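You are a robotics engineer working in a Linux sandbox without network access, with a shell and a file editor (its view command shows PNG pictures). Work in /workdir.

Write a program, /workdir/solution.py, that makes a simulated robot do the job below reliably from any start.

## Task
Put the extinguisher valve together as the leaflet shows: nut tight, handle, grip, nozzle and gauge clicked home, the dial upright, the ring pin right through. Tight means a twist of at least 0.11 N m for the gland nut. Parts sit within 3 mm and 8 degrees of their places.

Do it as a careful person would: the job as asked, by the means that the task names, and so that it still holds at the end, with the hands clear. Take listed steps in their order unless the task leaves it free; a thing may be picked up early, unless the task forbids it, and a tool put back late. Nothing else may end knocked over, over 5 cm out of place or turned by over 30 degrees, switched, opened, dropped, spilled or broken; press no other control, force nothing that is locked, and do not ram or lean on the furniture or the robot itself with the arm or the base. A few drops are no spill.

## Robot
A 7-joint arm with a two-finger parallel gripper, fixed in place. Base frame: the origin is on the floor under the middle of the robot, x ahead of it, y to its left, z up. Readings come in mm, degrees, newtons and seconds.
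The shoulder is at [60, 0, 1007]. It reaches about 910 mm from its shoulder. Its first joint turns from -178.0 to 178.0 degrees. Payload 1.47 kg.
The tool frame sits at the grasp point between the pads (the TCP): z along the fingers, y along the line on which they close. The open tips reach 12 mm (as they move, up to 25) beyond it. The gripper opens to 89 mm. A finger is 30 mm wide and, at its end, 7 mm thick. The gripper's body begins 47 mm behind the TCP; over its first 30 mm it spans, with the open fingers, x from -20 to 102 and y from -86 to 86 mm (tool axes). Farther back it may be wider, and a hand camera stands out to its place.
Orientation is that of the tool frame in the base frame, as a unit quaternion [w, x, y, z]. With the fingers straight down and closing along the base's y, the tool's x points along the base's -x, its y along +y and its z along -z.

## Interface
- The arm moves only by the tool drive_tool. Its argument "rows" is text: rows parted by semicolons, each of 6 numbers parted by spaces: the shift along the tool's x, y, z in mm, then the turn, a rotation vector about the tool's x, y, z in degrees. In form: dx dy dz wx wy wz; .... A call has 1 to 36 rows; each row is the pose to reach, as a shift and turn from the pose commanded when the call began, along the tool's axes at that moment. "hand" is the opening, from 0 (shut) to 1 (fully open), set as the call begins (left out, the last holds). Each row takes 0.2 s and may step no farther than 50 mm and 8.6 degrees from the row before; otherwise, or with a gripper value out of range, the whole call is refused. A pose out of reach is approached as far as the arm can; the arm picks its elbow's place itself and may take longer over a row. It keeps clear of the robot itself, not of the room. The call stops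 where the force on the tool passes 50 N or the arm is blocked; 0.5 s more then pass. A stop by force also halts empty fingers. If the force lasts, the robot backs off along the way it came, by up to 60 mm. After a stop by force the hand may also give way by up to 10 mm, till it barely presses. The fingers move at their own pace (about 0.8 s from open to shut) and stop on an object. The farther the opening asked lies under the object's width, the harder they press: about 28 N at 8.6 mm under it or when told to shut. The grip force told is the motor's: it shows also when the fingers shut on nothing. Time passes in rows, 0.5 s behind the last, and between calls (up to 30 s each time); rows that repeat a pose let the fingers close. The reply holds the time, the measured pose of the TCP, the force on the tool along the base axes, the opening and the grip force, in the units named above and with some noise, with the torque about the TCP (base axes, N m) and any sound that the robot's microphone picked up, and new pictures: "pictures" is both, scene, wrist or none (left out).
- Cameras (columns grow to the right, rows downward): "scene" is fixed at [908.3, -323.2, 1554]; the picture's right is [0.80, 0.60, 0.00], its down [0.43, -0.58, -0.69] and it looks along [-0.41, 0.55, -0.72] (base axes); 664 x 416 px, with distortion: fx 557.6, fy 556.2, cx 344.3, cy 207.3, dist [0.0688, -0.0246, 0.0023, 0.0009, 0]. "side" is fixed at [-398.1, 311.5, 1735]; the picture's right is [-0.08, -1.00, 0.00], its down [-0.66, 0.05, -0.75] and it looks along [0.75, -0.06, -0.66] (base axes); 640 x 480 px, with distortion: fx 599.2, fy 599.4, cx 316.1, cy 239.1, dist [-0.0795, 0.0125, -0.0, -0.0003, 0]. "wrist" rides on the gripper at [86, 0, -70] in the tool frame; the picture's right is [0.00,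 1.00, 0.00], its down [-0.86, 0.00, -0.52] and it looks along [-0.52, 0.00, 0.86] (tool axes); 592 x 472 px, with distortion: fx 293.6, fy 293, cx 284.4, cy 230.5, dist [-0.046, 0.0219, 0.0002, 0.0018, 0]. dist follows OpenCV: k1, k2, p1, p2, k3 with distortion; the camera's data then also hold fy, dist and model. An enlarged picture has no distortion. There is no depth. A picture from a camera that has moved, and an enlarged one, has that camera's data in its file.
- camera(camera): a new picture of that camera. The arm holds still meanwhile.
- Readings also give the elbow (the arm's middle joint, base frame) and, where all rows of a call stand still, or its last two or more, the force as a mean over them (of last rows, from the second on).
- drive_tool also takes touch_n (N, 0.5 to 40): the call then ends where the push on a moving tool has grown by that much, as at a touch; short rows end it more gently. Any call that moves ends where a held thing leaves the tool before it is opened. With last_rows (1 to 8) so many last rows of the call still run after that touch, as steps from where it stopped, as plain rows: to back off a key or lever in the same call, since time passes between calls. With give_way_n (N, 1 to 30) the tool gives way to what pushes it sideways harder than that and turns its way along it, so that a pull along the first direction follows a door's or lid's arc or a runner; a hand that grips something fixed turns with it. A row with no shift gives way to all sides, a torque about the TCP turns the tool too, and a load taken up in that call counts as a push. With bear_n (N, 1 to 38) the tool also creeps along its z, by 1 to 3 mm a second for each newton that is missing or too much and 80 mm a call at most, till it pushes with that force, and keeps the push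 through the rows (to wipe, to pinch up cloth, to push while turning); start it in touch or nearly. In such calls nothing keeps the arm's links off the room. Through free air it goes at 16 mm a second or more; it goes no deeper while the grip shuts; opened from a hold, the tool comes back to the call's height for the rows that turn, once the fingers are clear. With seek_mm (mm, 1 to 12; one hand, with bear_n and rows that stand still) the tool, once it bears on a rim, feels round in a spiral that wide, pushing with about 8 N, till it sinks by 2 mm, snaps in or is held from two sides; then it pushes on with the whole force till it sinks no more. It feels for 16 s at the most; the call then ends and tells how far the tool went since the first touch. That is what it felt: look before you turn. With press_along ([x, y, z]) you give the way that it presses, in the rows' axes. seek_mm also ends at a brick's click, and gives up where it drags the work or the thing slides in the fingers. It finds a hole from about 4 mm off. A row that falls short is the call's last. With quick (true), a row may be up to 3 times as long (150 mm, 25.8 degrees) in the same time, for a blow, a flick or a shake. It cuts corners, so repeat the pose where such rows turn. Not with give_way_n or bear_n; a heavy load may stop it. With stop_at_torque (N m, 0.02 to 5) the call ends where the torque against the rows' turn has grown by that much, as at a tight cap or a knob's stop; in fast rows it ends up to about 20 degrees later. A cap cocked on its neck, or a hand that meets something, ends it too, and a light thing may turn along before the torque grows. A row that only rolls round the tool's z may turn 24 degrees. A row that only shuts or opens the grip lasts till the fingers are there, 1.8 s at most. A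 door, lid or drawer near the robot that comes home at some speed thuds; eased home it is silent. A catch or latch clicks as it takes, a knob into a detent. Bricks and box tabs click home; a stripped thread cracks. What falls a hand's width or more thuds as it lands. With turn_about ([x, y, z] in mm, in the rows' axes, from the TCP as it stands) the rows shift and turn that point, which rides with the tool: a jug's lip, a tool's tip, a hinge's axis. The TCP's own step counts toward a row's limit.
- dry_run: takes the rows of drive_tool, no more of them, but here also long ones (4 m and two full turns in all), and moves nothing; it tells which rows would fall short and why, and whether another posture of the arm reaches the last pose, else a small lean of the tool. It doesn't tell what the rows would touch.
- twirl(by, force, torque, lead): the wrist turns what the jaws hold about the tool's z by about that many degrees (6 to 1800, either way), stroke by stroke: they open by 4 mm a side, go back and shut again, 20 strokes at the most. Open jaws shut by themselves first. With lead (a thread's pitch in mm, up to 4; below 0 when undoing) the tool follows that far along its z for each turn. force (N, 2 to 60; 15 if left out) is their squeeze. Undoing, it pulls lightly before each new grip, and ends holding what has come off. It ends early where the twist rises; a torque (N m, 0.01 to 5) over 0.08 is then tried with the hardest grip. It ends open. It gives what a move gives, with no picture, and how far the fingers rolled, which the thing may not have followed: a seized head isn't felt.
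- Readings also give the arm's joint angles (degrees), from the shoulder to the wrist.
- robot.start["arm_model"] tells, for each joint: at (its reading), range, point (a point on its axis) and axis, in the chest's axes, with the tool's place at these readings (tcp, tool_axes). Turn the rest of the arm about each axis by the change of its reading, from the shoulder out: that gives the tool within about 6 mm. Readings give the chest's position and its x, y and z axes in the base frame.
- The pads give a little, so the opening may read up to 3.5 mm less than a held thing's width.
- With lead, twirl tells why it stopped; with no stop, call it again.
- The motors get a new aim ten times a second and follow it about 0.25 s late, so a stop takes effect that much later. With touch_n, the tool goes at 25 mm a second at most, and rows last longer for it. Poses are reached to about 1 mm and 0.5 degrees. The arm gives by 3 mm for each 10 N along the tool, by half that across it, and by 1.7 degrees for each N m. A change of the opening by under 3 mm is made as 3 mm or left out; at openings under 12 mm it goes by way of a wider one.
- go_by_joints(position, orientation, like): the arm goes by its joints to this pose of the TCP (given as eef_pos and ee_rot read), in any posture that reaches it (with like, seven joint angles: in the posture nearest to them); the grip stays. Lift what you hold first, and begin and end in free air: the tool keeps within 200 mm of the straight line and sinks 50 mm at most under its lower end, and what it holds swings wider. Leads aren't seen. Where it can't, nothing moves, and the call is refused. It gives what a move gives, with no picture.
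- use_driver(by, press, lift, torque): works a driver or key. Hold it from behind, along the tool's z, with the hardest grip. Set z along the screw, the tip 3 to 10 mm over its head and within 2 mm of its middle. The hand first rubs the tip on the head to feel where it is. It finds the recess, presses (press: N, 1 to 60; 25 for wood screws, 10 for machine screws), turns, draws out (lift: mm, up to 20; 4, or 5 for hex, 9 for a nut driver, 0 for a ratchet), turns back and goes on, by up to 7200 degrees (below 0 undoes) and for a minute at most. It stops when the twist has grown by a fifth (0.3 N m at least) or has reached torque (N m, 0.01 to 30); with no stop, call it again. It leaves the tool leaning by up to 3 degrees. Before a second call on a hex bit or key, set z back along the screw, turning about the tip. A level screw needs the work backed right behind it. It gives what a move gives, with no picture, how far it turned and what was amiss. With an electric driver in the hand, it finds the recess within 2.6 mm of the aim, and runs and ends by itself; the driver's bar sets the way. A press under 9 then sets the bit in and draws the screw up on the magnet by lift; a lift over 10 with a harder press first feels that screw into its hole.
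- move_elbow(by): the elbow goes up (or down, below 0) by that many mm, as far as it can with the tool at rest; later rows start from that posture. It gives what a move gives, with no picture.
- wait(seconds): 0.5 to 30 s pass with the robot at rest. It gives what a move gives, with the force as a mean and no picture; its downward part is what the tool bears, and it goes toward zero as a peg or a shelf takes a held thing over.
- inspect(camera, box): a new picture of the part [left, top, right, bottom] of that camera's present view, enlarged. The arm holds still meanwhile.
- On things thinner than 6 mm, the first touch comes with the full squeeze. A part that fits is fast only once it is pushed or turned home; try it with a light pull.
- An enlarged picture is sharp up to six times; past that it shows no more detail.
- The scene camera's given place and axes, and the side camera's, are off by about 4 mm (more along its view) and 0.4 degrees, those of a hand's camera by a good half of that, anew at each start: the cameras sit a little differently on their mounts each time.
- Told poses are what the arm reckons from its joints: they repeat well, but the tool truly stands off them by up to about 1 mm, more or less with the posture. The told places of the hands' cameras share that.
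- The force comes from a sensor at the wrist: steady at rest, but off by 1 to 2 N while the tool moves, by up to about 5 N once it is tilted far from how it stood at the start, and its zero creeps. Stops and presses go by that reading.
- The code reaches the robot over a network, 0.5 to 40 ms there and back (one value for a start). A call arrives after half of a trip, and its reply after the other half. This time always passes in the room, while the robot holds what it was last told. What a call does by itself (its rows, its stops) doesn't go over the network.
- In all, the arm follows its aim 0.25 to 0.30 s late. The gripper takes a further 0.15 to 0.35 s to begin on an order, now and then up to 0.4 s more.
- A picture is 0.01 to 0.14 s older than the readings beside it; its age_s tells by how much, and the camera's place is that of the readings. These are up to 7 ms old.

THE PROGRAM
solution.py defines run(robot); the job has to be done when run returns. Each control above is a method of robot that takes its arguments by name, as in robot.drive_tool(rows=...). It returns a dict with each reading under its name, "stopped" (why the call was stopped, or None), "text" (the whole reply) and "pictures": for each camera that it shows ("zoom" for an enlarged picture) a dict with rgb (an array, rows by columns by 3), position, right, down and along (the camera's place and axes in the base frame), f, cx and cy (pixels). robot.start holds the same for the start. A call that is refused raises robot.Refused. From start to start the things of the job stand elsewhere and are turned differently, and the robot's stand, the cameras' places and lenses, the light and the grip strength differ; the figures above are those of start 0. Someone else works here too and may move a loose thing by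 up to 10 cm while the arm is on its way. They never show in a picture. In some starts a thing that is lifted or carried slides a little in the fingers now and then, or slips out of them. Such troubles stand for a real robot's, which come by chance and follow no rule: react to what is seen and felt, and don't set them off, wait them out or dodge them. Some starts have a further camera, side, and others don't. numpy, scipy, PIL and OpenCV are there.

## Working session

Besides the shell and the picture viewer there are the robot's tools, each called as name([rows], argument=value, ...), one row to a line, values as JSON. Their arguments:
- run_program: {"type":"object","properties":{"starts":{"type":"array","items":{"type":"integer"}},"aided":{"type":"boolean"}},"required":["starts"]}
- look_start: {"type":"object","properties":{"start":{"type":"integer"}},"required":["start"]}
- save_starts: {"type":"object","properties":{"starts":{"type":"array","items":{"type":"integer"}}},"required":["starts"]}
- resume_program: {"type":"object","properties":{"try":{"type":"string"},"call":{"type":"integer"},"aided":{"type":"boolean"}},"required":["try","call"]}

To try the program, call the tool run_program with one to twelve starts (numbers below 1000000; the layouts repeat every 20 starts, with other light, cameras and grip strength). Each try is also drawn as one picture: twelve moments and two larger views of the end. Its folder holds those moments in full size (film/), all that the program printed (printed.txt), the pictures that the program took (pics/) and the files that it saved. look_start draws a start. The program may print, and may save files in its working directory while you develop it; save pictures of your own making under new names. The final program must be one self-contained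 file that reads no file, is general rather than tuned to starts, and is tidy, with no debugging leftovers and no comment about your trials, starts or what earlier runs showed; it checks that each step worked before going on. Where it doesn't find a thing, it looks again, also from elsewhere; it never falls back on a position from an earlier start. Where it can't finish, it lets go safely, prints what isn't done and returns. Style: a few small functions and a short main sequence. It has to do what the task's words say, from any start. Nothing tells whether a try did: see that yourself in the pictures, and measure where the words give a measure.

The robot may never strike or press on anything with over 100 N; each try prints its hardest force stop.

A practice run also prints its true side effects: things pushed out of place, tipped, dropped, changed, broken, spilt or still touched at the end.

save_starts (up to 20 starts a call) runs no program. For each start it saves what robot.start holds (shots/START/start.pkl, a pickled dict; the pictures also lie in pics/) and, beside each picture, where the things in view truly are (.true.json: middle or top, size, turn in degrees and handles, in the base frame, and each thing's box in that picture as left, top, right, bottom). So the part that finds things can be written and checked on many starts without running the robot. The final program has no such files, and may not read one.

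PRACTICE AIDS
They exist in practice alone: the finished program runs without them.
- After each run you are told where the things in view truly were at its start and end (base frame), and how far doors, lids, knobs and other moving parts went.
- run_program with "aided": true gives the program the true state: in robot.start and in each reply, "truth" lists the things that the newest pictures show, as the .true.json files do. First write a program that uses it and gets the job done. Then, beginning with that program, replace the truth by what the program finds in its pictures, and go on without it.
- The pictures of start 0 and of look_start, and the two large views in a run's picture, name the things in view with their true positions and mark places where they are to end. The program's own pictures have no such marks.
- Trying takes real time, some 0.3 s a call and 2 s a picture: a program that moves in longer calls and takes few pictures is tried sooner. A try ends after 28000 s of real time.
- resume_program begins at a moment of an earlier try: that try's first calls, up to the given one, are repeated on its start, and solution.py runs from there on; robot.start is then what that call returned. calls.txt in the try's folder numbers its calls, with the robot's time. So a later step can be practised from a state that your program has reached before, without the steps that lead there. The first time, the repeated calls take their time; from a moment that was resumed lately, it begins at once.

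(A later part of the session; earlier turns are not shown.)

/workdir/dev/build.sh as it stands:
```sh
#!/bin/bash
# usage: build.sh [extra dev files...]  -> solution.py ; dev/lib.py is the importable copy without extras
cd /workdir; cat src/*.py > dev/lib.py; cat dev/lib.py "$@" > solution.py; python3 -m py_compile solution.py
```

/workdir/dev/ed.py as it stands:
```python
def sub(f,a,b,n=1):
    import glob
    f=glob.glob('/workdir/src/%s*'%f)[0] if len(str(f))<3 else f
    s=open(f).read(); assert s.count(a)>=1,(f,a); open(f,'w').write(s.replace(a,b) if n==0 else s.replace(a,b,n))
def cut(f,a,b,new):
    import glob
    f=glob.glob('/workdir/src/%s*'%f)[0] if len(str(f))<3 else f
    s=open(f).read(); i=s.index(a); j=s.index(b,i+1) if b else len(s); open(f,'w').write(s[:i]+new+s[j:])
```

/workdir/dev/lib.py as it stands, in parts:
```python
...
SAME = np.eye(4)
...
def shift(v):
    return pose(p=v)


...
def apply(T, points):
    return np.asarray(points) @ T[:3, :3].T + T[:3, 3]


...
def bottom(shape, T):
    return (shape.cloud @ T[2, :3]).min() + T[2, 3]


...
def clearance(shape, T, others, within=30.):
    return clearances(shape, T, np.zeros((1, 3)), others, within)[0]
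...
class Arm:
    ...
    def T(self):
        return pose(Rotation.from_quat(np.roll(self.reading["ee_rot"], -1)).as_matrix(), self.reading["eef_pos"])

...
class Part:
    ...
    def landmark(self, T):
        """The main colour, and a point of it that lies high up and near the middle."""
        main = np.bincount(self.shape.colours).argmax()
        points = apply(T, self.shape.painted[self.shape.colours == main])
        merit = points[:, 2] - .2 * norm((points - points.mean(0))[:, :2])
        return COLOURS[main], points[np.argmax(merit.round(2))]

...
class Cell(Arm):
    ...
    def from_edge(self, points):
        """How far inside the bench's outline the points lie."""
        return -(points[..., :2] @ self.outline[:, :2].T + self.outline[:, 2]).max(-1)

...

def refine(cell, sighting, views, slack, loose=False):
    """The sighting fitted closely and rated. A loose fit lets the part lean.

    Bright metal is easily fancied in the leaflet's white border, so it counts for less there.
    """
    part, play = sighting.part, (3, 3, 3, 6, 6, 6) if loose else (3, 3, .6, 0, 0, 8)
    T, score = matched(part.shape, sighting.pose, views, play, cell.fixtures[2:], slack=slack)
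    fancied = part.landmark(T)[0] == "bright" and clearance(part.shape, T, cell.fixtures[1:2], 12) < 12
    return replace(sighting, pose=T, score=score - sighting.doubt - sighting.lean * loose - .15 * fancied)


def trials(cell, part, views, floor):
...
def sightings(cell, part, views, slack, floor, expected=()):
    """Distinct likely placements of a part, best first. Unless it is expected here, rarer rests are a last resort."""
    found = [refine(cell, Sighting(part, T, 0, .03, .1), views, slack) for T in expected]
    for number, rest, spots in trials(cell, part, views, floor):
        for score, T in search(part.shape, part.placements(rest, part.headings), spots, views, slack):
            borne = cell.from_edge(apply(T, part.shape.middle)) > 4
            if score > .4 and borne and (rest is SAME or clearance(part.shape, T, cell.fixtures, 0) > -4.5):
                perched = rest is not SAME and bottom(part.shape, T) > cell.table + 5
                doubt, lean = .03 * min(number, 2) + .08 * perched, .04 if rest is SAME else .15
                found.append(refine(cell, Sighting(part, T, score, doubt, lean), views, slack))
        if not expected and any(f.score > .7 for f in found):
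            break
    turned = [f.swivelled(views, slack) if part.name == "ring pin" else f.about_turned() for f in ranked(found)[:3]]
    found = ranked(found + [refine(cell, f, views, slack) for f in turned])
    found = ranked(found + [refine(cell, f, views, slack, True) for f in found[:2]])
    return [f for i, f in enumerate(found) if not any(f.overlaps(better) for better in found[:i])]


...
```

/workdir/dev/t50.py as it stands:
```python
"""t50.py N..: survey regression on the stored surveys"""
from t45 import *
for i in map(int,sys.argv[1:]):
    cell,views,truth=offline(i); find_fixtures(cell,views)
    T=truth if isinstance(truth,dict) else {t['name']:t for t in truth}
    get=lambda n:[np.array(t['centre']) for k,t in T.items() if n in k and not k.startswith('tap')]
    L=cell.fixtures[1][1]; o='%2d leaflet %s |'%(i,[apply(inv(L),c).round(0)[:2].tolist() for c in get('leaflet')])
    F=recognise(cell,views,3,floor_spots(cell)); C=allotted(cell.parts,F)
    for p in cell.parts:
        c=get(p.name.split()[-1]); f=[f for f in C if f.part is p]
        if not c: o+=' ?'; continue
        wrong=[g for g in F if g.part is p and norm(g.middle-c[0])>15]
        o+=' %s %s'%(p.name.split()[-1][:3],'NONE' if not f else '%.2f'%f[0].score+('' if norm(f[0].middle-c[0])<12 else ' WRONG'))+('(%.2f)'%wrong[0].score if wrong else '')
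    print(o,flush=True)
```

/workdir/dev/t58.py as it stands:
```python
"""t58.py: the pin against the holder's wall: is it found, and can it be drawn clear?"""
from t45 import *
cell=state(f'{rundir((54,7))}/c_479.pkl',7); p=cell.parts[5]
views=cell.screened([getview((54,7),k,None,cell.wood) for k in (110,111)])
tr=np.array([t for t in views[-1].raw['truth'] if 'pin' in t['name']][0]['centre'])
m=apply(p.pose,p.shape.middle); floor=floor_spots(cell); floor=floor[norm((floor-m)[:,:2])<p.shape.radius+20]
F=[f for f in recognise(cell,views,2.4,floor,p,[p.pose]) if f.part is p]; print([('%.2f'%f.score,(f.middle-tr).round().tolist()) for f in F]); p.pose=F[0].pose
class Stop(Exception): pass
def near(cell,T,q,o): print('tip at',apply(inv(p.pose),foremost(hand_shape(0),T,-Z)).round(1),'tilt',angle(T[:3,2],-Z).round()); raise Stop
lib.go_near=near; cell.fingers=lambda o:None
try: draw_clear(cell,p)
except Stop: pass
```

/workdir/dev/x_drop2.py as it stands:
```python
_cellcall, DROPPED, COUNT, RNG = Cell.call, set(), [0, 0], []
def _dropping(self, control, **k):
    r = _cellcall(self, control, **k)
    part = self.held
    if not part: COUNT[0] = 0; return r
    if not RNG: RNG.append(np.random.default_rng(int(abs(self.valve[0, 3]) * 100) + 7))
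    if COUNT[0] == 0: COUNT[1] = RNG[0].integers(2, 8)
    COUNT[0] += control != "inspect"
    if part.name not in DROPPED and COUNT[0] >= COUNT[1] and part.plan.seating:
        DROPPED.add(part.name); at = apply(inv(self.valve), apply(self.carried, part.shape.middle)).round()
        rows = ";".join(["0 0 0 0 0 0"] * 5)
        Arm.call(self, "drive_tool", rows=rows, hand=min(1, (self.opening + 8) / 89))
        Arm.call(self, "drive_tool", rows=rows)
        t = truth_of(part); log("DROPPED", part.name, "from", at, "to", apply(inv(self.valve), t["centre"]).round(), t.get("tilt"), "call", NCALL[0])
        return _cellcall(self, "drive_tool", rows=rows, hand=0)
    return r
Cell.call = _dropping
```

```bash
cd /workdir; cat > /tmp/e.py <<'EOF'
from ed import *
sub(7,'''    fancied = part.landmark(T)[0] == "bright" and clearance(part.shape, T, cell.fixtures[1:2], 12) < 12
    return replace(sighting, pose=T, score=score - sighting.doubt - sighting.lean * loose - .15 * fancied)
''','''    fancied = part.landmark(T)[0] == "bright" and clearance(part.shape, T, cell.fixtures[1:2], 12) < 12
    score -= sighting.doubt + sighting.lean * loose + .15 * fancied + buried(cell, part, T)
    return replace(sighting, pose=T, score=score)
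''')
sub(7,'''def refine(cell, sighting''','''def buried(cell, part, T):
    """True if the part would reach into a fixture, other than by standing in a socket."""
    return not (part.sunk and abs(T[2, 2]) > .9) and clearance(part.shape, shift(3 * Z) @ T, cell.fixtures, 0) < -4.5


def refine(cell, sighting''')
sub(7,'''            borne = cell.from_edge(apply(T, part.shape.middle)) > 4
            if score > .4 and borne and (rest is SAME or clearance(part.shape, T, cell.fixtures, 0) > -4.5):
                perched = rest is not SAME and bottom(part.shape, T) > cell.table + 5
                doubt, lean = .03 * min(number, 2) + .08 * perched, .04 if rest is SAME else .15
''','''            borne = cell.from_edge(apply(T, part.shape.middle)) > 4
            if score > .4 and borne and (rest is SAME or clearance(part.shape, T, cell.fixtures, 0) > -4.5):
                aloft = rest is not SAME and bottom(part.shape, T) > cell.table + 5
                doubt, lean = .03 * min(number, 2) + .08 * aloft, .04 if rest is SAME else .15
''')
EOF
dev/py /tmp/e.py; awk 'length>120{print FILENAME": "FNR}' src/*.py; bash dev/build.sh dev/x_log.py dev/x_note.py; dev/py dev/t58.py; (dev/py dev/t50.py 0 1 2 3 4 5 6 7 8 9 > /tmp/o1 2>&1; touch /tmp/o1.done) & dev/py dev/t50.py 10 11 12 13 14 15 16 17 18 19 > /tmp/o2; wait; cat /tmp/o1 /tmp/o2 | sed 's/leaflet .*|//'
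```

```text
[('0.92', [-1.0, -0.0, -0.0]), ('0.61', [17.0, -38.0, 0.0]), ('0.59', [32.0, -31.0, 0.0]), ('0.54', [15.0, 7.0, 0.0])]
tip at [ 0.   1.5 37.7] tilt 55.0
 0  spr 0.86(0.48) ste 0.85 nut 0.90(0.46) han 0.85 gri 0.81 pin 0.86 gau 0.88 noz 0.91
 1  spr 0.72(0.51) ste 0.76 nut 0.85(0.44) han 0.75 gri 0.75 pin 0.87 gau 0.71 noz 0.81
 2  spr 0.85 ste 0.84 nut 0.91(0.45) han 0.80 gri 0.82 pin 0.90 gau 0.87 noz 0.81
 3  spr 0.63 ste 0.79 nut 0.90(0.46) han 0.87 gri 0.78 pin 0.88 gau 0.86 noz 0.75(0.51)
 4  spr 0.74 ste 0.80 nut 0.89(0.43) han 0.78 gri 0.80 pin 0.73(0.43) gau 0.81 noz 0.82
 5  spr 0.79 ste 0.81(0.42) nut 0.93(0.46) han 0.82 gri 0.86 pin 0.91 gau 0.86 noz 0.82
 6  spr 0.81(0.46) ste 0.84 nut 0.91(0.45) han 0.88 gri 0.87 pin 0.89 gau 0.88 noz 0.86(0.45)
 7  spr 0.71 ste 0.85 nut 0.95(0.41) han 0.87 gri 0.82 pin 0.89 gau 0.83 noz 0.85
 8  spr 0.74 ste 0.77 nut 0.88(0.43) han 0.72 gri 0.80 pin 0.84 gau 0.84 noz 0.78(0.47)
 9  spr 0.82 ste 0.83 nut 0.92(0.46) han 0.88 gri 0.76 pin 0.90 gau 0.89 noz 0.83(0.47)
10  spr 0.80(0.43) ste 0.91 nut 0.93(0.43) han 0.83 gri 0.87 pin 0.90 gau 0.83 noz 0.69
11  spr 0.84 ste 0.83 nut 0.94(0.44) han 0.81 gri 0.82 pin 0.90 gau 0.85 noz 0.82
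12  spr 0.70 ste 0.81 nut 0.94(0.46) han 0.85 gri 0.82 pin 0.91 gau 0.88 noz 0.86
13  spr 0.71(0.58) ste 0.79(0.46) nut 0.93(0.40) han 0.76 gri 0.81 pin 0.80 gau 0.70 noz 0.80
14  spr 0.83(0.45) ste 0.85 nut 0.94(0.43) han 0.85 gri 0.80 pin 0.90 gau 0.91 noz 0.85(0.45)
15  spr 0.87 ste 0.85 nut 0.91(0.45) han 0.87 gri 0.82 pin 0.91 gau 0.86 noz 0.93(0.41)
16  spr 0.81 ste 0.81 nut 0.95(0.42) han 0.83 gri 0.88 pin 0.91 gau 0.83 noz 0.71(0.50)
17  spr 0.81 ste 0.77 nut 0.89(0.44) han 0.83 gri 0.81 pin 0.90 gau 0.78 noz 0.76
18  spr 0.77 ste 0.78 nut 0.88(0.44) han 0.82 gri 0.83 pin 0.92 gau 0.80 noz 0.88
19  spr 0.81(0.42) ste 0.77 nut 0.90 han 0.77 gri 0.80 pin 0.91 gau 0.88 noz 0.89
```

```bash
cd /workdir; sed 's/if part.name not in DROPPED and/if part.name in ("grip", "ring pin") and part.name not in DROPPED and/' dev/x_drop2.py > dev/x_drop3.py; bash dev/build.sh dev/x_log.py dev/x_note.py; timeout 500 dev/py dev/mock.py 3 18 | tail -3; bash dev/build.sh dev/x_log.py dev/x_note.py dev/x_drop3.py
```

```text
3 11111111 317 calls 40s
18 11111111 226 calls 12s
```

run_program(starts=[7,12,123,16,9,2], aided=true)

```text
start 7: the program ran to its end; ended at 1109 s after 581 calls; force stops 0; side effects: none; picture: runs/058_start7/film.png
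truly, at the start (base frame, mm): valve spring middle [684.0, 73.0, 762.0], turned -56.0 degrees; valve stem middle [567.0, -89.0, 772.0], turned 57.0 degrees; ring pin middle [543.0, 144.0, 791.0], turned -54.0 degrees; gland nut middle [392.0, 144.0, 758.0], turned -129.0 degrees; carrying handle middle [370.0, 377.0, 769.0], turned 95.0 degrees; squeeze grip middle [252.0, 306.0, 758.0], turned 2.0 degrees; pressure gauge middle [630.0, 219.0, 762.0], turned 129.0 degrees; nozzle middle [550.0, 22.0, 759.0], turned -57.0 degrees; valve parts holder middle [510.0, 83.0, 762.0], turned -54.0 degrees; tap bonnet middle [680.0, -20.0, 759.0], turned 135.0 degrees; leaflet middle [623.0, 449.0, 883.0], turned -50.0 degrees
truly, at the end (base frame, mm): valve stem middle [440.0, 248.0, 851.0], turned 103.0 degrees; ring pin middle [424.0, 250.0, 870.0], turned -46.0 degrees; gland nut middle [440.0, 249.0, 848.0], turned -113.0 degrees; carrying handle middle [417.0, 272.0, 855.0], turned -45.0 degrees; squeeze grip middle [419.0, 270.0, 882.0], turned -45.0 degrees; pressure gauge middle [417.0, 226.0, 811.0], turned -45.0 degrees; nozzle middle [474.0, 215.0, 811.0], turned -135.0 degrees; valve parts holder middle [510.0, 83.0, 763.0], turned -54.0 degrees; tap bonnet middle [680.0, -20.0, 759.0], turned 135.0 degrees; leaflet middle [623.0, 449.0, 883.0], turned -50.0 degrees
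the grip slipped out of the fingers; trying again
the ring pin slipped out of the fingers; trying again

start 12: the program ran to its end; ended at 1151 s after 605 calls; force stops 0; side effects: none; picture: runs/058_start12/film.png
truly, at the start (base frame, mm): valve spring middle [471.0, 189.0, 757.0], turned -45.0 degrees; valve stem middle [470.0, 165.0, 772.0], turned -97.0 degrees; ring pin middle [635.0, 185.0, 791.0], turned -47.0 degrees; gland nut middle [441.0, 98.0, 758.0], turned 35.0 degrees; carrying handle middle [418.0, 376.0, 769.0], turned 149.0 degrees; squeeze grip middle [365.0, 203.0, 758.0], turned -52.0 degrees; pressure gauge middle [770.0, 144.0, 762.0], turned 68.0 degrees; nozzle middle [624.0, 37.0, 759.0], turned -83.0 degrees
truly, at the end (base frame, mm): valve spring middle [510.0, 249.0, 826.0], turned 76.0 degrees; valve stem middle [510.0, 249.0, 851.0], turned -82.0 degrees; ring pin middle [494.0, 250.0, 870.0], turned -46.0 degrees; gland nut middle [511.0, 249.0, 848.0], turned 66.0 degrees; carrying handle middle [488.0, 272.0, 855.0], turned -45.0 degrees; squeeze grip middle [489.0, 270.0, 882.0], turned -45.0 degrees; pressure gauge middle [488.0, 226.0, 811.0], turned -45.0 degrees; nozzle middle [545.0, 215.0, 811.0], turned -131.0 degrees
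the grip slipped out of the fingers; trying again
the ring pin slipped out of the fingers; trying again

start 123: the program ran to its end; ended at 1420 s after 695 calls; force stops 0; side effects: none; picture: runs/058_start123/film.png
truly, at the start (base frame, mm): valve spring middle [441.0, -227.0, 757.0], turned 0.0 degrees; valve stem middle [516.0, -334.0, 772.0], turned -84.0 degrees; ring pin middle [469.0, -273.0, 791.0], turned -91.0 degrees; gland nut middle [331.0, -76.0, 758.0], turned 138.0 degrees; carrying handle middle [518.0, 23.0, 769.0], turned 65.0 degrees; squeeze grip middle [354.0, 54.0, 758.0], turned -100.0 degrees; pressure gauge middle [545.0, -241.0, 762.0], turned -21.0 degrees; nozzle middle [442.0, -402.0, 759.0], turned 150.0 degrees; valve parts holder middle [406.0, -303.0, 762.0], turned -91.0 degrees; tap bonnet middle [417.0, -495.0, 759.0], turned 90.0 degrees; tap bonnet middle [487.0, -495.0, 759.0], turned 90.0 degrees
truly, at the end (base frame, mm): valve spring middle [437.0, -135.0, 826.0], turned -98.0 degrees; valve stem middle [437.0, -135.0, 851.0], turned -99.0 degrees; ring pin middle [442.0, -352.0, 770.0], turned 70.0 degrees; gland nut middle [437.0, -135.0, 848.0], turned 127.0 degrees; carrying handle middle [437.0, -102.0, 855.0], turned -90.0 degrees; squeeze grip middle [437.0, -105.0, 882.0], turned -90.0 degrees; pressure gauge middle [545.0, -241.0, 762.0], turned -21.0 degrees; nozzle middle [442.0, -402.0, 759.0], turned 150.0 degrees; valve parts holder middle [406.0, -303.0, 763.0], turned -91.0 degrees; tap bonnet middle [417.0, -495.0, 759.0], turned 90.0 degrees; tap bonnet middle [487.0, -495.0, 759.0], turned 90.0 degrees
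the grip slipped out of the fingers; trying again
the ring pin slipped out of the fingers; trying again
Stopped: the ring pin could not be fitted. Not done: ring pin, gauge, nozzle.

start 16: the program ran to its end; ended at 1575 s after 808 calls; force stops 1, the hardest at 50 N; side effects: none; picture: runs/058_start16/film.png
truly, at the start (base frame, mm): valve spring middle [21.0, 528.0, 762.0], turned -62.0 degrees; valve stem middle [244.0, 433.0, 772.0], turned 6.0 degrees; ring pin middle [288.0, 635.0, 791.0], turned -7.0 degrees; gland nut middle [296.0, 426.0, 758.0], turned -119.0 degrees; carrying handle middle [156.0, 645.0, 769.0], turned -167.0 degrees; squeeze grip middle [167.0, 435.0, 758.0], turned -133.0 degrees; pressure gauge middle [426.0, 669.0, 762.0], turned -132.0 degrees; nozzle middle [415.0, 518.0, 759.0], turned -158.0 degrees
truly, at the end (base frame, mm): valve spring middle [135.0, 537.0, 826.0], turned -71.0 degrees; valve stem middle [135.0, 537.0, 851.0], turned 22.0 degrees; ring pin middle [123.0, 526.0, 870.0], turned -180.0 degrees; gland nut middle [135.0, 537.0, 848.0], turned -89.0 degrees; carrying handle middle [103.0, 537.0, 855.0], turned 0.0 degrees; squeeze grip middle [105.0, 537.0, 882.0], turned 0.0 degrees; pressure gauge middle [426.0, 669.0, 762.0], turned -132.0 degrees; nozzle middle [415.0, 518.0, 759.0], turned -158.0 degrees
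the grip slipped out of the fingers; trying again
the ring pin slipped out of the fingers; trying again
no free way was found; trying again
Stopped: the ring pin could not be fitted. Not done: gauge, nozzle.

start 9: the program ran to its end; ended at 946 s after 498 calls; force stops 0; side effects: valve pin on the floor; picture: runs/058_start9/film.png
truly, at the start (base frame, mm): valve spring middle [491.0, 258.0, 762.0], turned 177.0 degrees; valve stem middle [662.0, 299.0, 772.0], turned 115.0 degrees; ring pin middle [715.0, 176.0, 791.0], turned -46.0 degrees; gland nut middle [527.0, 182.0, 758.0], turned 163.0 degrees; carrying handle middle [498.0, 417.0, 769.0], turned 122.0 degrees; squeeze grip middle [424.0, 297.0, 758.0], turned -167.0 degrees; pressure gauge middle [847.0, 81.0, 762.0], turned -23.0 degrees; nozzle middle [759.0, 56.0, 759.0], turned 94.0 degrees; valve parts holder middle [692.0, 110.0, 762.0], turned -46.0 degrees
truly, at the end (base frame, mm): valve spring middle [581.0, 248.0, 826.0], turned 29.0 degrees; valve stem middle [581.0, 248.0, 851.0], turned 117.0 degrees; ring pin middle [392.0, -99.0, 2.0], turned 61.0 degrees; gland nut middle [581.0, 249.0, 848.0], turned -163.0 degrees; carrying handle middle [558.0, 272.0, 855.0], turned -45.0 degrees; squeeze grip middle [560.0, 270.0, 882.0], turned -45.0 degrees; pressure gauge middle [847.0, 81.0, 762.0], turned -23.0 degrees; nozzle middle [759.0, 56.0, 759.0], turned 94.0 degrees; valve parts holder middle [692.0, 110.0, 763.0], turned -46.0 degrees
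the grip slipped out of the fingers; trying again
the way to a hold is out of reach; trying again
the way to a hold is out of reach; trying again
the way to a hold is out of reach; trying again
the way to a hold is out of reach; trying again
the ring pin slipped out of the fingers; trying again
Stopped: the ring pin was not found. Not done: ring pin, gauge, nozzle.

start 2: the program ran to its end; ended at 1190 s after 616 calls; force stops 0; side effects: valve pin on the floor; picture: runs/058_start2/film.png
truly, at the start (base frame, mm): valve spring middle [642.0, 187.0, 762.0], turned 7.0 degrees; valve stem middle [606.0, 221.0, 772.0], turned -73.0 degrees; ring pin middle [702.0, 92.0, 791.0], turned -62.0 degrees; gland nut middle [533.0, -40.0, 758.0], turned 146.0 degrees; carrying handle middle [516.0, 294.0, 769.0], turned -173.0 degrees; squeeze grip middle [363.0, 154.0, 758.0], turned 158.0 degrees; pressure gauge middle [683.0, -148.0, 762.0], turned -45.0 degrees; nozzle middle [719.0, -86.0, 759.0], turned -79.0 degrees; valve parts holder middle [661.0, 36.0, 762.0], turned -62.0 degrees
truly, at the end (base frame, mm): valve spring middle [545.0, 142.0, 826.0], turned 169.0 degrees; valve stem middle [546.0, 142.0, 851.0], turned -71.0 degrees; ring pin middle [287.0, 391.0, 2.0], turned 128.0 degrees; gland nut middle [546.0, 143.0, 848.0], turned -167.0 degrees; carrying handle middle [523.0, 166.0, 855.0], turned -45.0 degrees; squeeze grip middle [525.0, 164.0, 882.0], turned -45.0 degrees; pressure gauge middle [683.0, -148.0, 762.0], turned -45.0 degrees; nozzle middle [719.0, -86.0, 759.0], turned -79.0 degrees; valve parts holder middle [661.0, 36.0, 763.0], turned -62.0 degrees
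the spring is no longer where it was; trying again
the handle slipped out of the fingers; trying again
the grip slipped out of the fingers; trying again
the ring pin slipped out of the fingers; trying again
Stopped: the ring pin was not found. Not done: ring pin, gauge, nozzle.
```

```bash
cd /workdir; grep -H "DROPPED ring" runs/058*/log.txt | cut -d/ -f2- ; for s in 123 16; do echo "== $s"; grep -A2000 "DROPPED ring" runs/058_start$s/log.txt | grep "PLAN\|DRAG\|PRINT\|left\|force" | cut -c1-130 | sed 's/ring pin rest 0//'; done; echo == 9; grep -A400 "DROPPED grip" runs/058_start9/log.txt | grep "PLAN\|PRINT\|DROP" | cut -c1-130 | head -14; cat dev/mock.py
```

```text
058_start12/log.txt:DROPPED ring pin from [-12. -62. 119.] to [  62. -126.    2.] 90 call 352
058_start123/log.txt:DROPPED ring pin from [139.  32. 236.] to [216.   7.  20.] 90 call 417
058_start16/log.txt:DROPPED ring pin from [-12. -62. 314.] to [-61. -18.  10.] 93 call 374
058_start2/log.txt:DROPPED ring pin from [-12. -61. 119.] to [-11. -66. 104.] 57 call 499
058_start7/log.txt:DROPPED ring pin from [-12. -61. 119.] to [ -37. -124.    2.] 90 call 313
058_start9/log.txt:DROPPED ring pin from [-12. -62. 313.] to [ 111. -378. -747.] 90 call 381
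== 123
PRINT the ring pin slipped out of the fingers; trying again call 418
  DRAG clicked call 458
    462 [drive] t=896.5 r=667 [213.2   5.8  46.4] w 0.0 F [ 0.1 -0.4 -0. ] | [216.   7.  20.] 90/68.0  stopped in row 9: the force
    463 [drive] t=897.5 r=668 [213.2   5.8  46.4] w 0.0 F [ 0.2 -0.3 -0.2] | [216.   6.  20.] 90/69.0  stopped in row 2: the force
  DRAG clicked call 472
    476 [drive] t=928.3 r=690 [213.9   5.4  46.5] w 0.0 F [-0.3 -0.2  0.8] | [217.   6.  20.] 90/69.0  stopped in row 8: the force
    477 [drive] t=929.3 r=691 [213.9   5.4  46.6] w 0.0 F [ 0.  -0.1 -0.1] | [217.   6.  20.] 90/70.0  stopped in row 2: the force
  DRAG clicked call 486
    490 [drive] t=960.0 r=711 [214.2   5.6  46.4] w 0.0 F [ 0.1 -0.1  0.3] | [217.   6.  20.] 90/70.0  stopped in row 8: the force
    491 [drive] t=961.0 r=711 [214.1   5.6  46.4] w 0.0 F [ 0.1 -0.1 -0.1] | [217.   6.  20.] 90/70.0  stopped in row 2: the force
  DRAG clicked call 500
    504 [drive] t=991.6 r=732 [214.4   5.6  46.5] w 0.0 F [ 0.  -0.1  0.2] | [217.   6.  20.] 90/70.0  stopped in row 8: the force
    505 [drive] t=992.5 r=733 [214.4   5.6  46.5] w 0.0 F [-0.   0.1 -0.1] | [217.   6.  20.] 90/70.0  stopped in row 2: the force
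  DRAG clicked call 514
    518 [drive] t=1023.7 r=755 [214.7   5.6  46.2] w 0.0 F [0.1 0.  0.1] | [217.   6.  20.] 90/70.0  stopped in row 9: the force o
    519 [drive] t=1024.8 r=756 [214.7   5.7  46.2] w 0.0 F [-0.6 -0.6  2.7] | [217.   6.  20.] 90/70.0  stopped in row 3: the forc
  DRAG clicked call 528
    532 [drive] t=1055.3 r=777 [214.5   4.3  46.5] w 0.0 F [-0.4 -0.4  0.3] | [217.   6.  20.] 90/70.0  stopped in row 9: the forc
    533 [drive] t=1056.3 r=778 [214.5   4.3  46.5] w 0.0 F [-0.3 -0.5  0.2] | [217.   6.  20.] 90/70.0  stopped in row 2: the forc
  DRAG clicked call 542
    546 [drive] t=1086.6 r=798 [214.1   4.8  46.5] w 0.0 F [-0.2 -0.3 -0.2] | [217.   6.  20.] 90/70.0  stopped in row 9: the forc
    547 [drive] t=1087.5 r=799 [214.1   4.9  46.5] w 0.0 F [-0.2 -0.1  0.1] | [217.   6.  20.] 90/70.0  stopped in row 2: the forc
  DRAG clicked call 556
    560 [drive] t=1118.7 r=820 [214.1   4.1  46.3] w 0.0 F [-0.1 -0.5  0.3] | [217.   6.  20.] 90/70.0  stopped in row 9: the forc
    561 [drive] t=1119.7 r=821 [214.2   4.2  46.3] w 0.0 F [ 0.  -0.2 -0.2] | [217.   6.  20.] 90/70.0  stopped in row 2: the forc
  DRAG clicked call 570
    574 [drive] t=1150.5 r=841 [214.3   5.6  46.5] w 0.0 F [-0.3 -0.2 -0.3] | [217.   6.  20.] 90/70.0  stopped in row 9: the forc
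    575 [drive] t=1151.5 r=842 [214.3   5.6  46.5] w 0.0 F [-0.9 -0.9  2.1] | [217.   6.  20.] 90/70.0  stopped in row 2: the forc
  DRAG clicked call 584
    588 [drive] t=1182.2 r=863 [214.8   4.9  46.6] w 0.0 F [-1.3 -1.4  4.4] | [217.   6.  20.] 90/70.0  stopped in row 8: the forc
    589 [drive] t=1183.1 r=864 [214.8   5.   46.6] w 0.0 F [-0.1  0.2 -0.4] | [217.   6.  20.] 90/70.0  stopped in row 2: the forc
  DRAG clicked call 598
    602 [drive] t=1214.3 r=886 [215.2   4.9  46.4] w 0.0 F [-0.8 -1.   2.6] | [217.   6.  20.] 90/70.0  stopped in row 8: the forc
    603 [drive] t=1215.3 r=887 [215.3   5.   46.4] w 0.0 F [-0.7 -0.6  1.8] | [217.   6.  20.] 90/70.0  stopped in row 2: the forc
  DRAG clicked call 612
    616 [drive] t=1246.1 r=907 [213.9   5.   46.4] w 0.0 F [-0.7 -0.7  2. ] | [217.   6.  20.] 90/70.0  stopped in row 9: the forc
    617 [drive] t=1247.1 r=908 [214.1   5.2  46.4] w 0.0 F [-0.1 -0.1 -0. ] | [217.   6.  20.] 90/70.0  stopped in row 2: the forc
  DRAG clicked call 626
    630 [drive] t=1277.8 r=928 [214.5   4.9  46.3] w 0.0 F [-0.4 -0.5  0.8] | [217.   6.  20.] 90/70.0  stopped in row 9: the forc
    631 [drive] t=1278.8 r=928 [214.7   5.1  46.3] w 0.0 F [-0.2 -0.1  0.1] | [217.   6.  20.] 90/70.0  stopped in row 2: the forc
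  DRAG clicked call 640
    644 [drive] t=1309.6 r=949 [214.    4.3  46.2] w 0.0 F [-0.3 -0.2  0.5] | [217.   6.  20.] 90/70.0  stopped in row 9: the forc
    645 [drive] t=1310.6 r=950 [214.    4.4  46.3] w 0.0 F [-0.1 -0.1 -0.1] | [217.   6.  20.] 90/70.0  stopped in row 2: the forc
  DRAG clicked call 654
    658 [drive] t=1341.7 r=970 [214.    4.   46.3] w 0.0 F [-0.1 -0.2  0.8] | [217.   6.  20.] 90/70.0  stopped in row 8: the forc
    659 [drive] t=1342.6 r=971 [213.9   3.9  46.3] w 0.0 F [ 0.1 -0.2 -0.4] | [217.   6.  20.] 90/70.0  stopped in row 2: the forc
  DRAG clicked call 668
    672 [drive] t=1373.5 r=992 [214.5   4.6  46.6] w 0.0 F [-0.3 -0.2  0.4] | [217.   6.  20.] 90/70.0  stopped in row 8: the forc
    673 [drive] t=1374.5 r=993 [214.7   4.8  46.6] w 0.0 F [-0.   0.  -0.2] | [217.   6.  20.] 90/70.0  stopped in row 2: the forc
  DRAG clicked call 682
    686 [drive] t=1405.5 r=1013 [214.3   4.9  46.3] w 0.0 F [-0.1 -0.  -0.5] | [217.   6.  20.] 90/70.0  stopped in row 9: the for
    687 [drive] t=1406.5 r=1014 [214.4   4.9  46.3] w 0.0 F [-0.8 -1.3  4. ] | [217.   6.  20.] 90/70.0  stopped in row 3: the for
PRINT Stopped: the ring pin could not be fitted. Not done: ring pin, gauge, nozzle. call 690
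== 16
PRINT the ring pin slipped out of the fingers; trying again call 375
  DRAG clicked call 416
  DRAG clicked call 470
  DRAG clicked call 489
PRINT no free way was found; trying again call 490
  DRAG clicked call 501
    506 [drive] t=982.7 r=734 [-66.3 -33.5  33.2] w 0.0 F [-0.5 -0.5 -0.7] | [-60. -22.   7.] 96/169.0  stopped in row 9: the forc
    507 [drive] t=983.7 r=735 [-66.2 -33.5  33.2] w 0.0 F [-0.6 -0.7 -0.4] | [-60. -22.   7.] 96/169.0  stopped in row 2: the forc
  DRAG clicked call 521
    526 [drive] t=1020.9 r=759 [-62.3 -40.1  36. ] w 0.0 F [-0.6  0.  -0.1] | [-64. -37.   6.] 95/167.0  stopped in row 8: the for
    527 [drive] t=1021.9 r=760 [-62.5 -40.3  35.9] w 0.0 F [-0.9 -0.4  0.3] | [-64. -37.   6.] 95/167.0  stopped in row 2: the for
    529 [drive] t=1025.2 r=762 [-65.7 -60.8  33.4] w 0.4 F [-1.  -0.8  2.7] | [-64. -50.   3.] 90/168.0  stopped in row 9: the for
  DRAG clicked call 540
  DRAG clicked call 559
  DRAG clicked call 578
  DRAG clicked call 597
    602 [drive] t=1184.9 r=856 [-62.1 -53.4  32.9] w 0.0 F [-0.1 -0.3 -0. ] | [-63. -51.   3.] 90/168.0  stopped in row 9: the for
    603 [drive] t=1185.9 r=857 [-62.1 -53.5  32.9] w 0.0 F [-0.4 -0.4  0.1] | [-63. -51.   3.] 90/168.0  stopped in row 3: the for
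  DRAG clicked call 616
    621 [drive] t=1224.3 r=881 [-56.5 -74.4  27.1] w 0.0 F [-0.4  0.1  0.3] | [-62. -60.   3.] 90/170.0  stopped in row 10: the fo
    622 [drive] t=1225.2 r=881 [-56.4 -74.4  27.1] w 0.0 F [-0.1  0.2  0.5] | [-62. -60.   3.] 90/170.0  stopped in row 2: the for
  DRAG clicked call 634
    639 [drive] t=1267.8 r=906 [-74.1 -73.7  31.8] w 0.0 F [-0.2  0.4  0.3] | [-82. -73.   3.] 90/170.0  stopped in row 10: the fo
    640 [drive] t=1268.8 r=907 [-74.1 -73.6  31.7] w 0.0 F [-0.1  0.3  0.3] | [-83. -73.   3.] 90/170.0  stopped in row 2: the for
PLAN  STOPOVER 20.3 w 28.6 tilts [0, 0] at [-88. -92.   2.] call 650
    658 [drive] t=1300.4 r=925 [ -95.5 -123.9   25.2] w 37.2 F [-0.2  0.6  0.6] | [-89. -93.   3.] 90/166.0  stopped in row 2: the
    659 [drive] t=1301.4 r=925 [ -95.5 -124.    25.2] w 37.2 F [-0.2  0.5  0.6] | [-89. -93.   3.] 90/166.0  stopped in row 2: the
    668 [drive] t=1320.4 r=943 [163.1 -67.8  43.8] w 29.3 F [0.  0.4 1. ] | [167. -36.  22.] 93/174.0 tool [31.7 -0.4 22.2]  stopp
    669 [drive] t=1321.4 r=944 [163.1 -67.7  43.8] w 29.3 F [0.  0.6 0.9] | [167. -36.  22.] 93/174.0 tool [31.6 -0.4 22.2]  stopp
PLAN  STOPOVER 16.0 w 28.6 tilts [0, 0] at [167. -35.  20.] call 677
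    693 [drive] t=1363.5 r=973 [162.2 -70.5  39.5] w 28.4 F [-0.4  0.5  1.1] | [167. -35.  21.] 90/173.0 tool [35.5  0.3 18.7]  st
    694 [drive] t=1364.5 r=974 [162.2 -70.4  39.5] w 28.4 F [-0.4  0.5  0.9] | [167. -35.  21.] 90/173.0 tool [35.4  0.3 18.7]  st
PLAN  STOPOVER 16.3 w 28.6 tilts [0, 0] at [167. -34.  20.] call 702
    719 [drive] t=1406.5 r=1005 [162.5 -70.   38.9] w 29.3 F [ 0.1 -0.   1.2] | [167. -36.  21.] 90/172.0 tool [33.9 -0.  18.3]  s
    720 [drive] t=1407.6 r=1006 [162.5 -69.9  38.9] w 29.3 F [0.2 0.2 0.7] | [168. -36.  21.] 90/172.0 tool [34.   1.  18.3]  stop
PLAN  STOPOVER 16.4 w 28.6 tilts [0, 0] at [168. -35.  20.] call 728
    745 [drive] t=1450.3 r=1036 [162.3 -69.4  38.8] w 29.3 F [0.3 0.3 0.7] | [166. -36.  21.] 90/173.0 tool [33.3 -0.6 18. ]  stop
    746 [drive] t=1451.3 r=1037 [162.3 -69.3  38.8] w 29.3 F [0.3 0.3 0.9] | [166. -36.  21.] 90/173.0 tool [33.2 -0.6 18. ]  stop
PLAN  STOPOVER 15.9 w 28.6 tilts [0, 0] at [167. -35.  20.] call 754
    770 [drive] t=1492.7 r=1065 [162.5 -69.8  39.2] w 29.3 F [ 0.1 -0.   1. ] | [167. -36.  21.] 90/173.0 tool [33.9  0.4 18.3]  s
    771 [drive] t=1493.7 r=1066 [162.6 -69.7  39.2] w 29.3 F [0.1 0.4 0.5] | [167. -36.  21.] 90/173.0 tool [33.8  0.3 18.3]  stop
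PLAN  SEAT 7.4 w 28.6 tilts [0, 0] at [167. -35.  20.] call 779
    796 [drive] t=1535.5 r=1095 [-12.7 -87.2 137.9] w 29.3 F [0.2 0.7 0. ] | [-12. -55. 120.] 92/-180.0 tool [32.3  0.5 18. ]  sto
  left 43.5  call 796
    798 [drive] t=1556.4 r=1121 [-12.5 -42.1 138.5] w 29.3 F [ 0.7 -3.1  1.9] | [-13. -11. 121.] 92/180.0 tool [31.2  0.1 17.7]  s
    799 [drive] t=1557.6 r=1123 [-12.6 -41.9 138.5] w 29.3 F [ 0.4 -0.  -0.4] | [-13. -11. 121.] 92/180.0 tool [31.1  0.2 17.5]  s
  left -1.7  call 799
PRINT Stopped: the ring pin could not be fitted. Not done: gauge, nozzle. call 806
== 9
DROPPED grip from [-29.  -0. 147.] to [-35.  -2. 125.] 47 call 266
PRINT the grip slipped out of the fingers; trying again call 267
PLAN grip rest 0 STOPOVER 8.9 w 27.8 tilts [38, 0] at [-51.  -3. 119.] call 273
PRINT the way to a hold is out of reach; trying again call 274
PLAN grip rest 0 STOPOVER 8.9 w 27.8 tilts [38, 0] at [-52.  -3. 119.] call 280
PRINT the way to a hold is out of reach; trying again call 281
PLAN grip rest 0 STOPOVER 9.9 w 27.8 tilts [38, 0] at [-51.  -3. 119.] call 287
PRINT the way to a hold is out of reach; trying again call 288
PLAN grip rest 0 STOPOVER 9.9 w 27.8 tilts [38, 0] at [-51.  -3. 119.] call 294
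PRINT the way to a hold is out of reach; trying again call 295
PLAN grip rest 0 STOPOVER 10.5 w 27.8 tilts [47, 15] at [-51.  -3. 119.] call 301
PLAN grip rest 0 SEAT 2.6 w 27.8 tilts [0, 0] at [-198.   -3.    8.] call 326
PLAN ring pin rest 0 SEAT 2.9 w 4 tilts [17, 89] at [146.  43.  40.] call 365
DROPPED ring pin from [-12. -62. 313.] to [ 111. -378. -747.] 90 call 381
"""Kinematic mock: runs the job's flow offline with vision replaced by the stocked poses."""
import sys, time, traceback, builtins
from t11 import *
import lib
class Mock(FakeRobot):
    def __init__(s, i):
        super().__init__(i); s.chain = Chain(s.start); s.q = np.array(s.start["joint angles"]); s.w = 89.; s.cell = None; s.n = 0; s.short = 0
        s.Tc = pose(Rotation.from_quat(np.roll(s.start["ee_rot"], -1)).as_matrix(), s.start["eef_pos"]); s.worst = (99, "")
    def reply(s, **k):
        s.n += 1
        return dict({"eef_pos": s.Tc[:3, 3], "ee_rot": np.roll(Rotation.from_matrix(s.Tc[:3, :3]).as_quat(), 1), "joint angles": s.q, "gripper_width": s.w, "force": [0, 0, 0], "stopped": None}, **k)
    def drive_tool(s, rows, hand=None, **o):
        R = np.array([[float(v) for v in r.split()] for r in rows.split(";")]); d = np.diff(np.vstack([np.zeros(6), R]), axis=0)
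        assert len(R) <= 36 and norm(d[:, :3]).max() <= 50 and norm(d[:, 3:]).max() <= 8.6
        s.Tc = s.Tc @ nudge(R[-1]); q, ok = s.chain.solve([s.Tc], s.q); s.q = q[0]
        if not ok[0]: s.short += 1; print("   out of reach", [f.name for f in traceback.extract_stack()[-7:-3]])
        if hand is not None:
            caller = [f.name for f in traceback.extract_stack()]
            s.w = hand * 89 if hand > 0 or "take" not in caller else [p for p in s.cell.parts if not p.home][0].plan.group.width
        clicks = "press" in [f.name for f in traceback.extract_stack()] and (not s.cell.held or not TIPS or s.cell.held.name == "grip")
        return s.reply(heard="snap" if clicks else None)
    def go_by_joints(s, position, orientation, like):
        s.Tc = pose(Rotation.from_quat(np.roll(orientation, -1)).as_matrix(), position); s.q = np.array(like); return s.reply()
    def twirl(s, **k): return s.reply(stopped="torque")
TIPS = "tips" in sys.argv
lib.note = lambda *a: a[0] == 'plan' and 'v' in sys.argv and print('  plan', a[1].name, a[1].plan.seating, desc(a[1].plan))
lib.find_valve = lambda cell: None
lib.take_stock = lambda cell, side: None
lib.fit = lambda shape, T, *a, **k: (T, .9)
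lib.matched = lambda shape, T, *a, **k: (T, .9)
class V: T = SAME
lib.read_dial = lambda part, T, views: T
lib.coloured = lambda *a: np.zeros(1)
lib.Arm.picture = lambda self, p, r: V()
def locate(cell, part):
    if part.name == "grip" and part.plan: pass
    part.pose = shift(max(0, cell.table - bottom(part.shape, part.pose)) * Z) @ part.pose if bottom(part.shape, part.pose) > cell.table - .5 or 1 else part.pose
    if part.plan: part.pose = shift((cell.table - bottom(part.shape, part.pose)) * Z) @ part.pose
    for side in (-50, 50): cell.look(apply(part.pose, part.shape.middle), 40, side, 52, 190 + part.shape.radius, subject=part)
lib.locate = locate
for i in [int(a) for a in sys.argv[1:] if a.isdigit()]:
    cell = stocked(i); robot = cell.robot = Mock(i); robot.cell = cell; lib.Cell = lambda r: cell; t = time.time()
    try: lib.run(robot)
    except Exception: print(traceback.format_exc()[-300:])
    print(i, "".join("01"[int(p.home)] for p in cell.parts), robot.n, "calls %ds" % (time.time() - t), flush=True)
```

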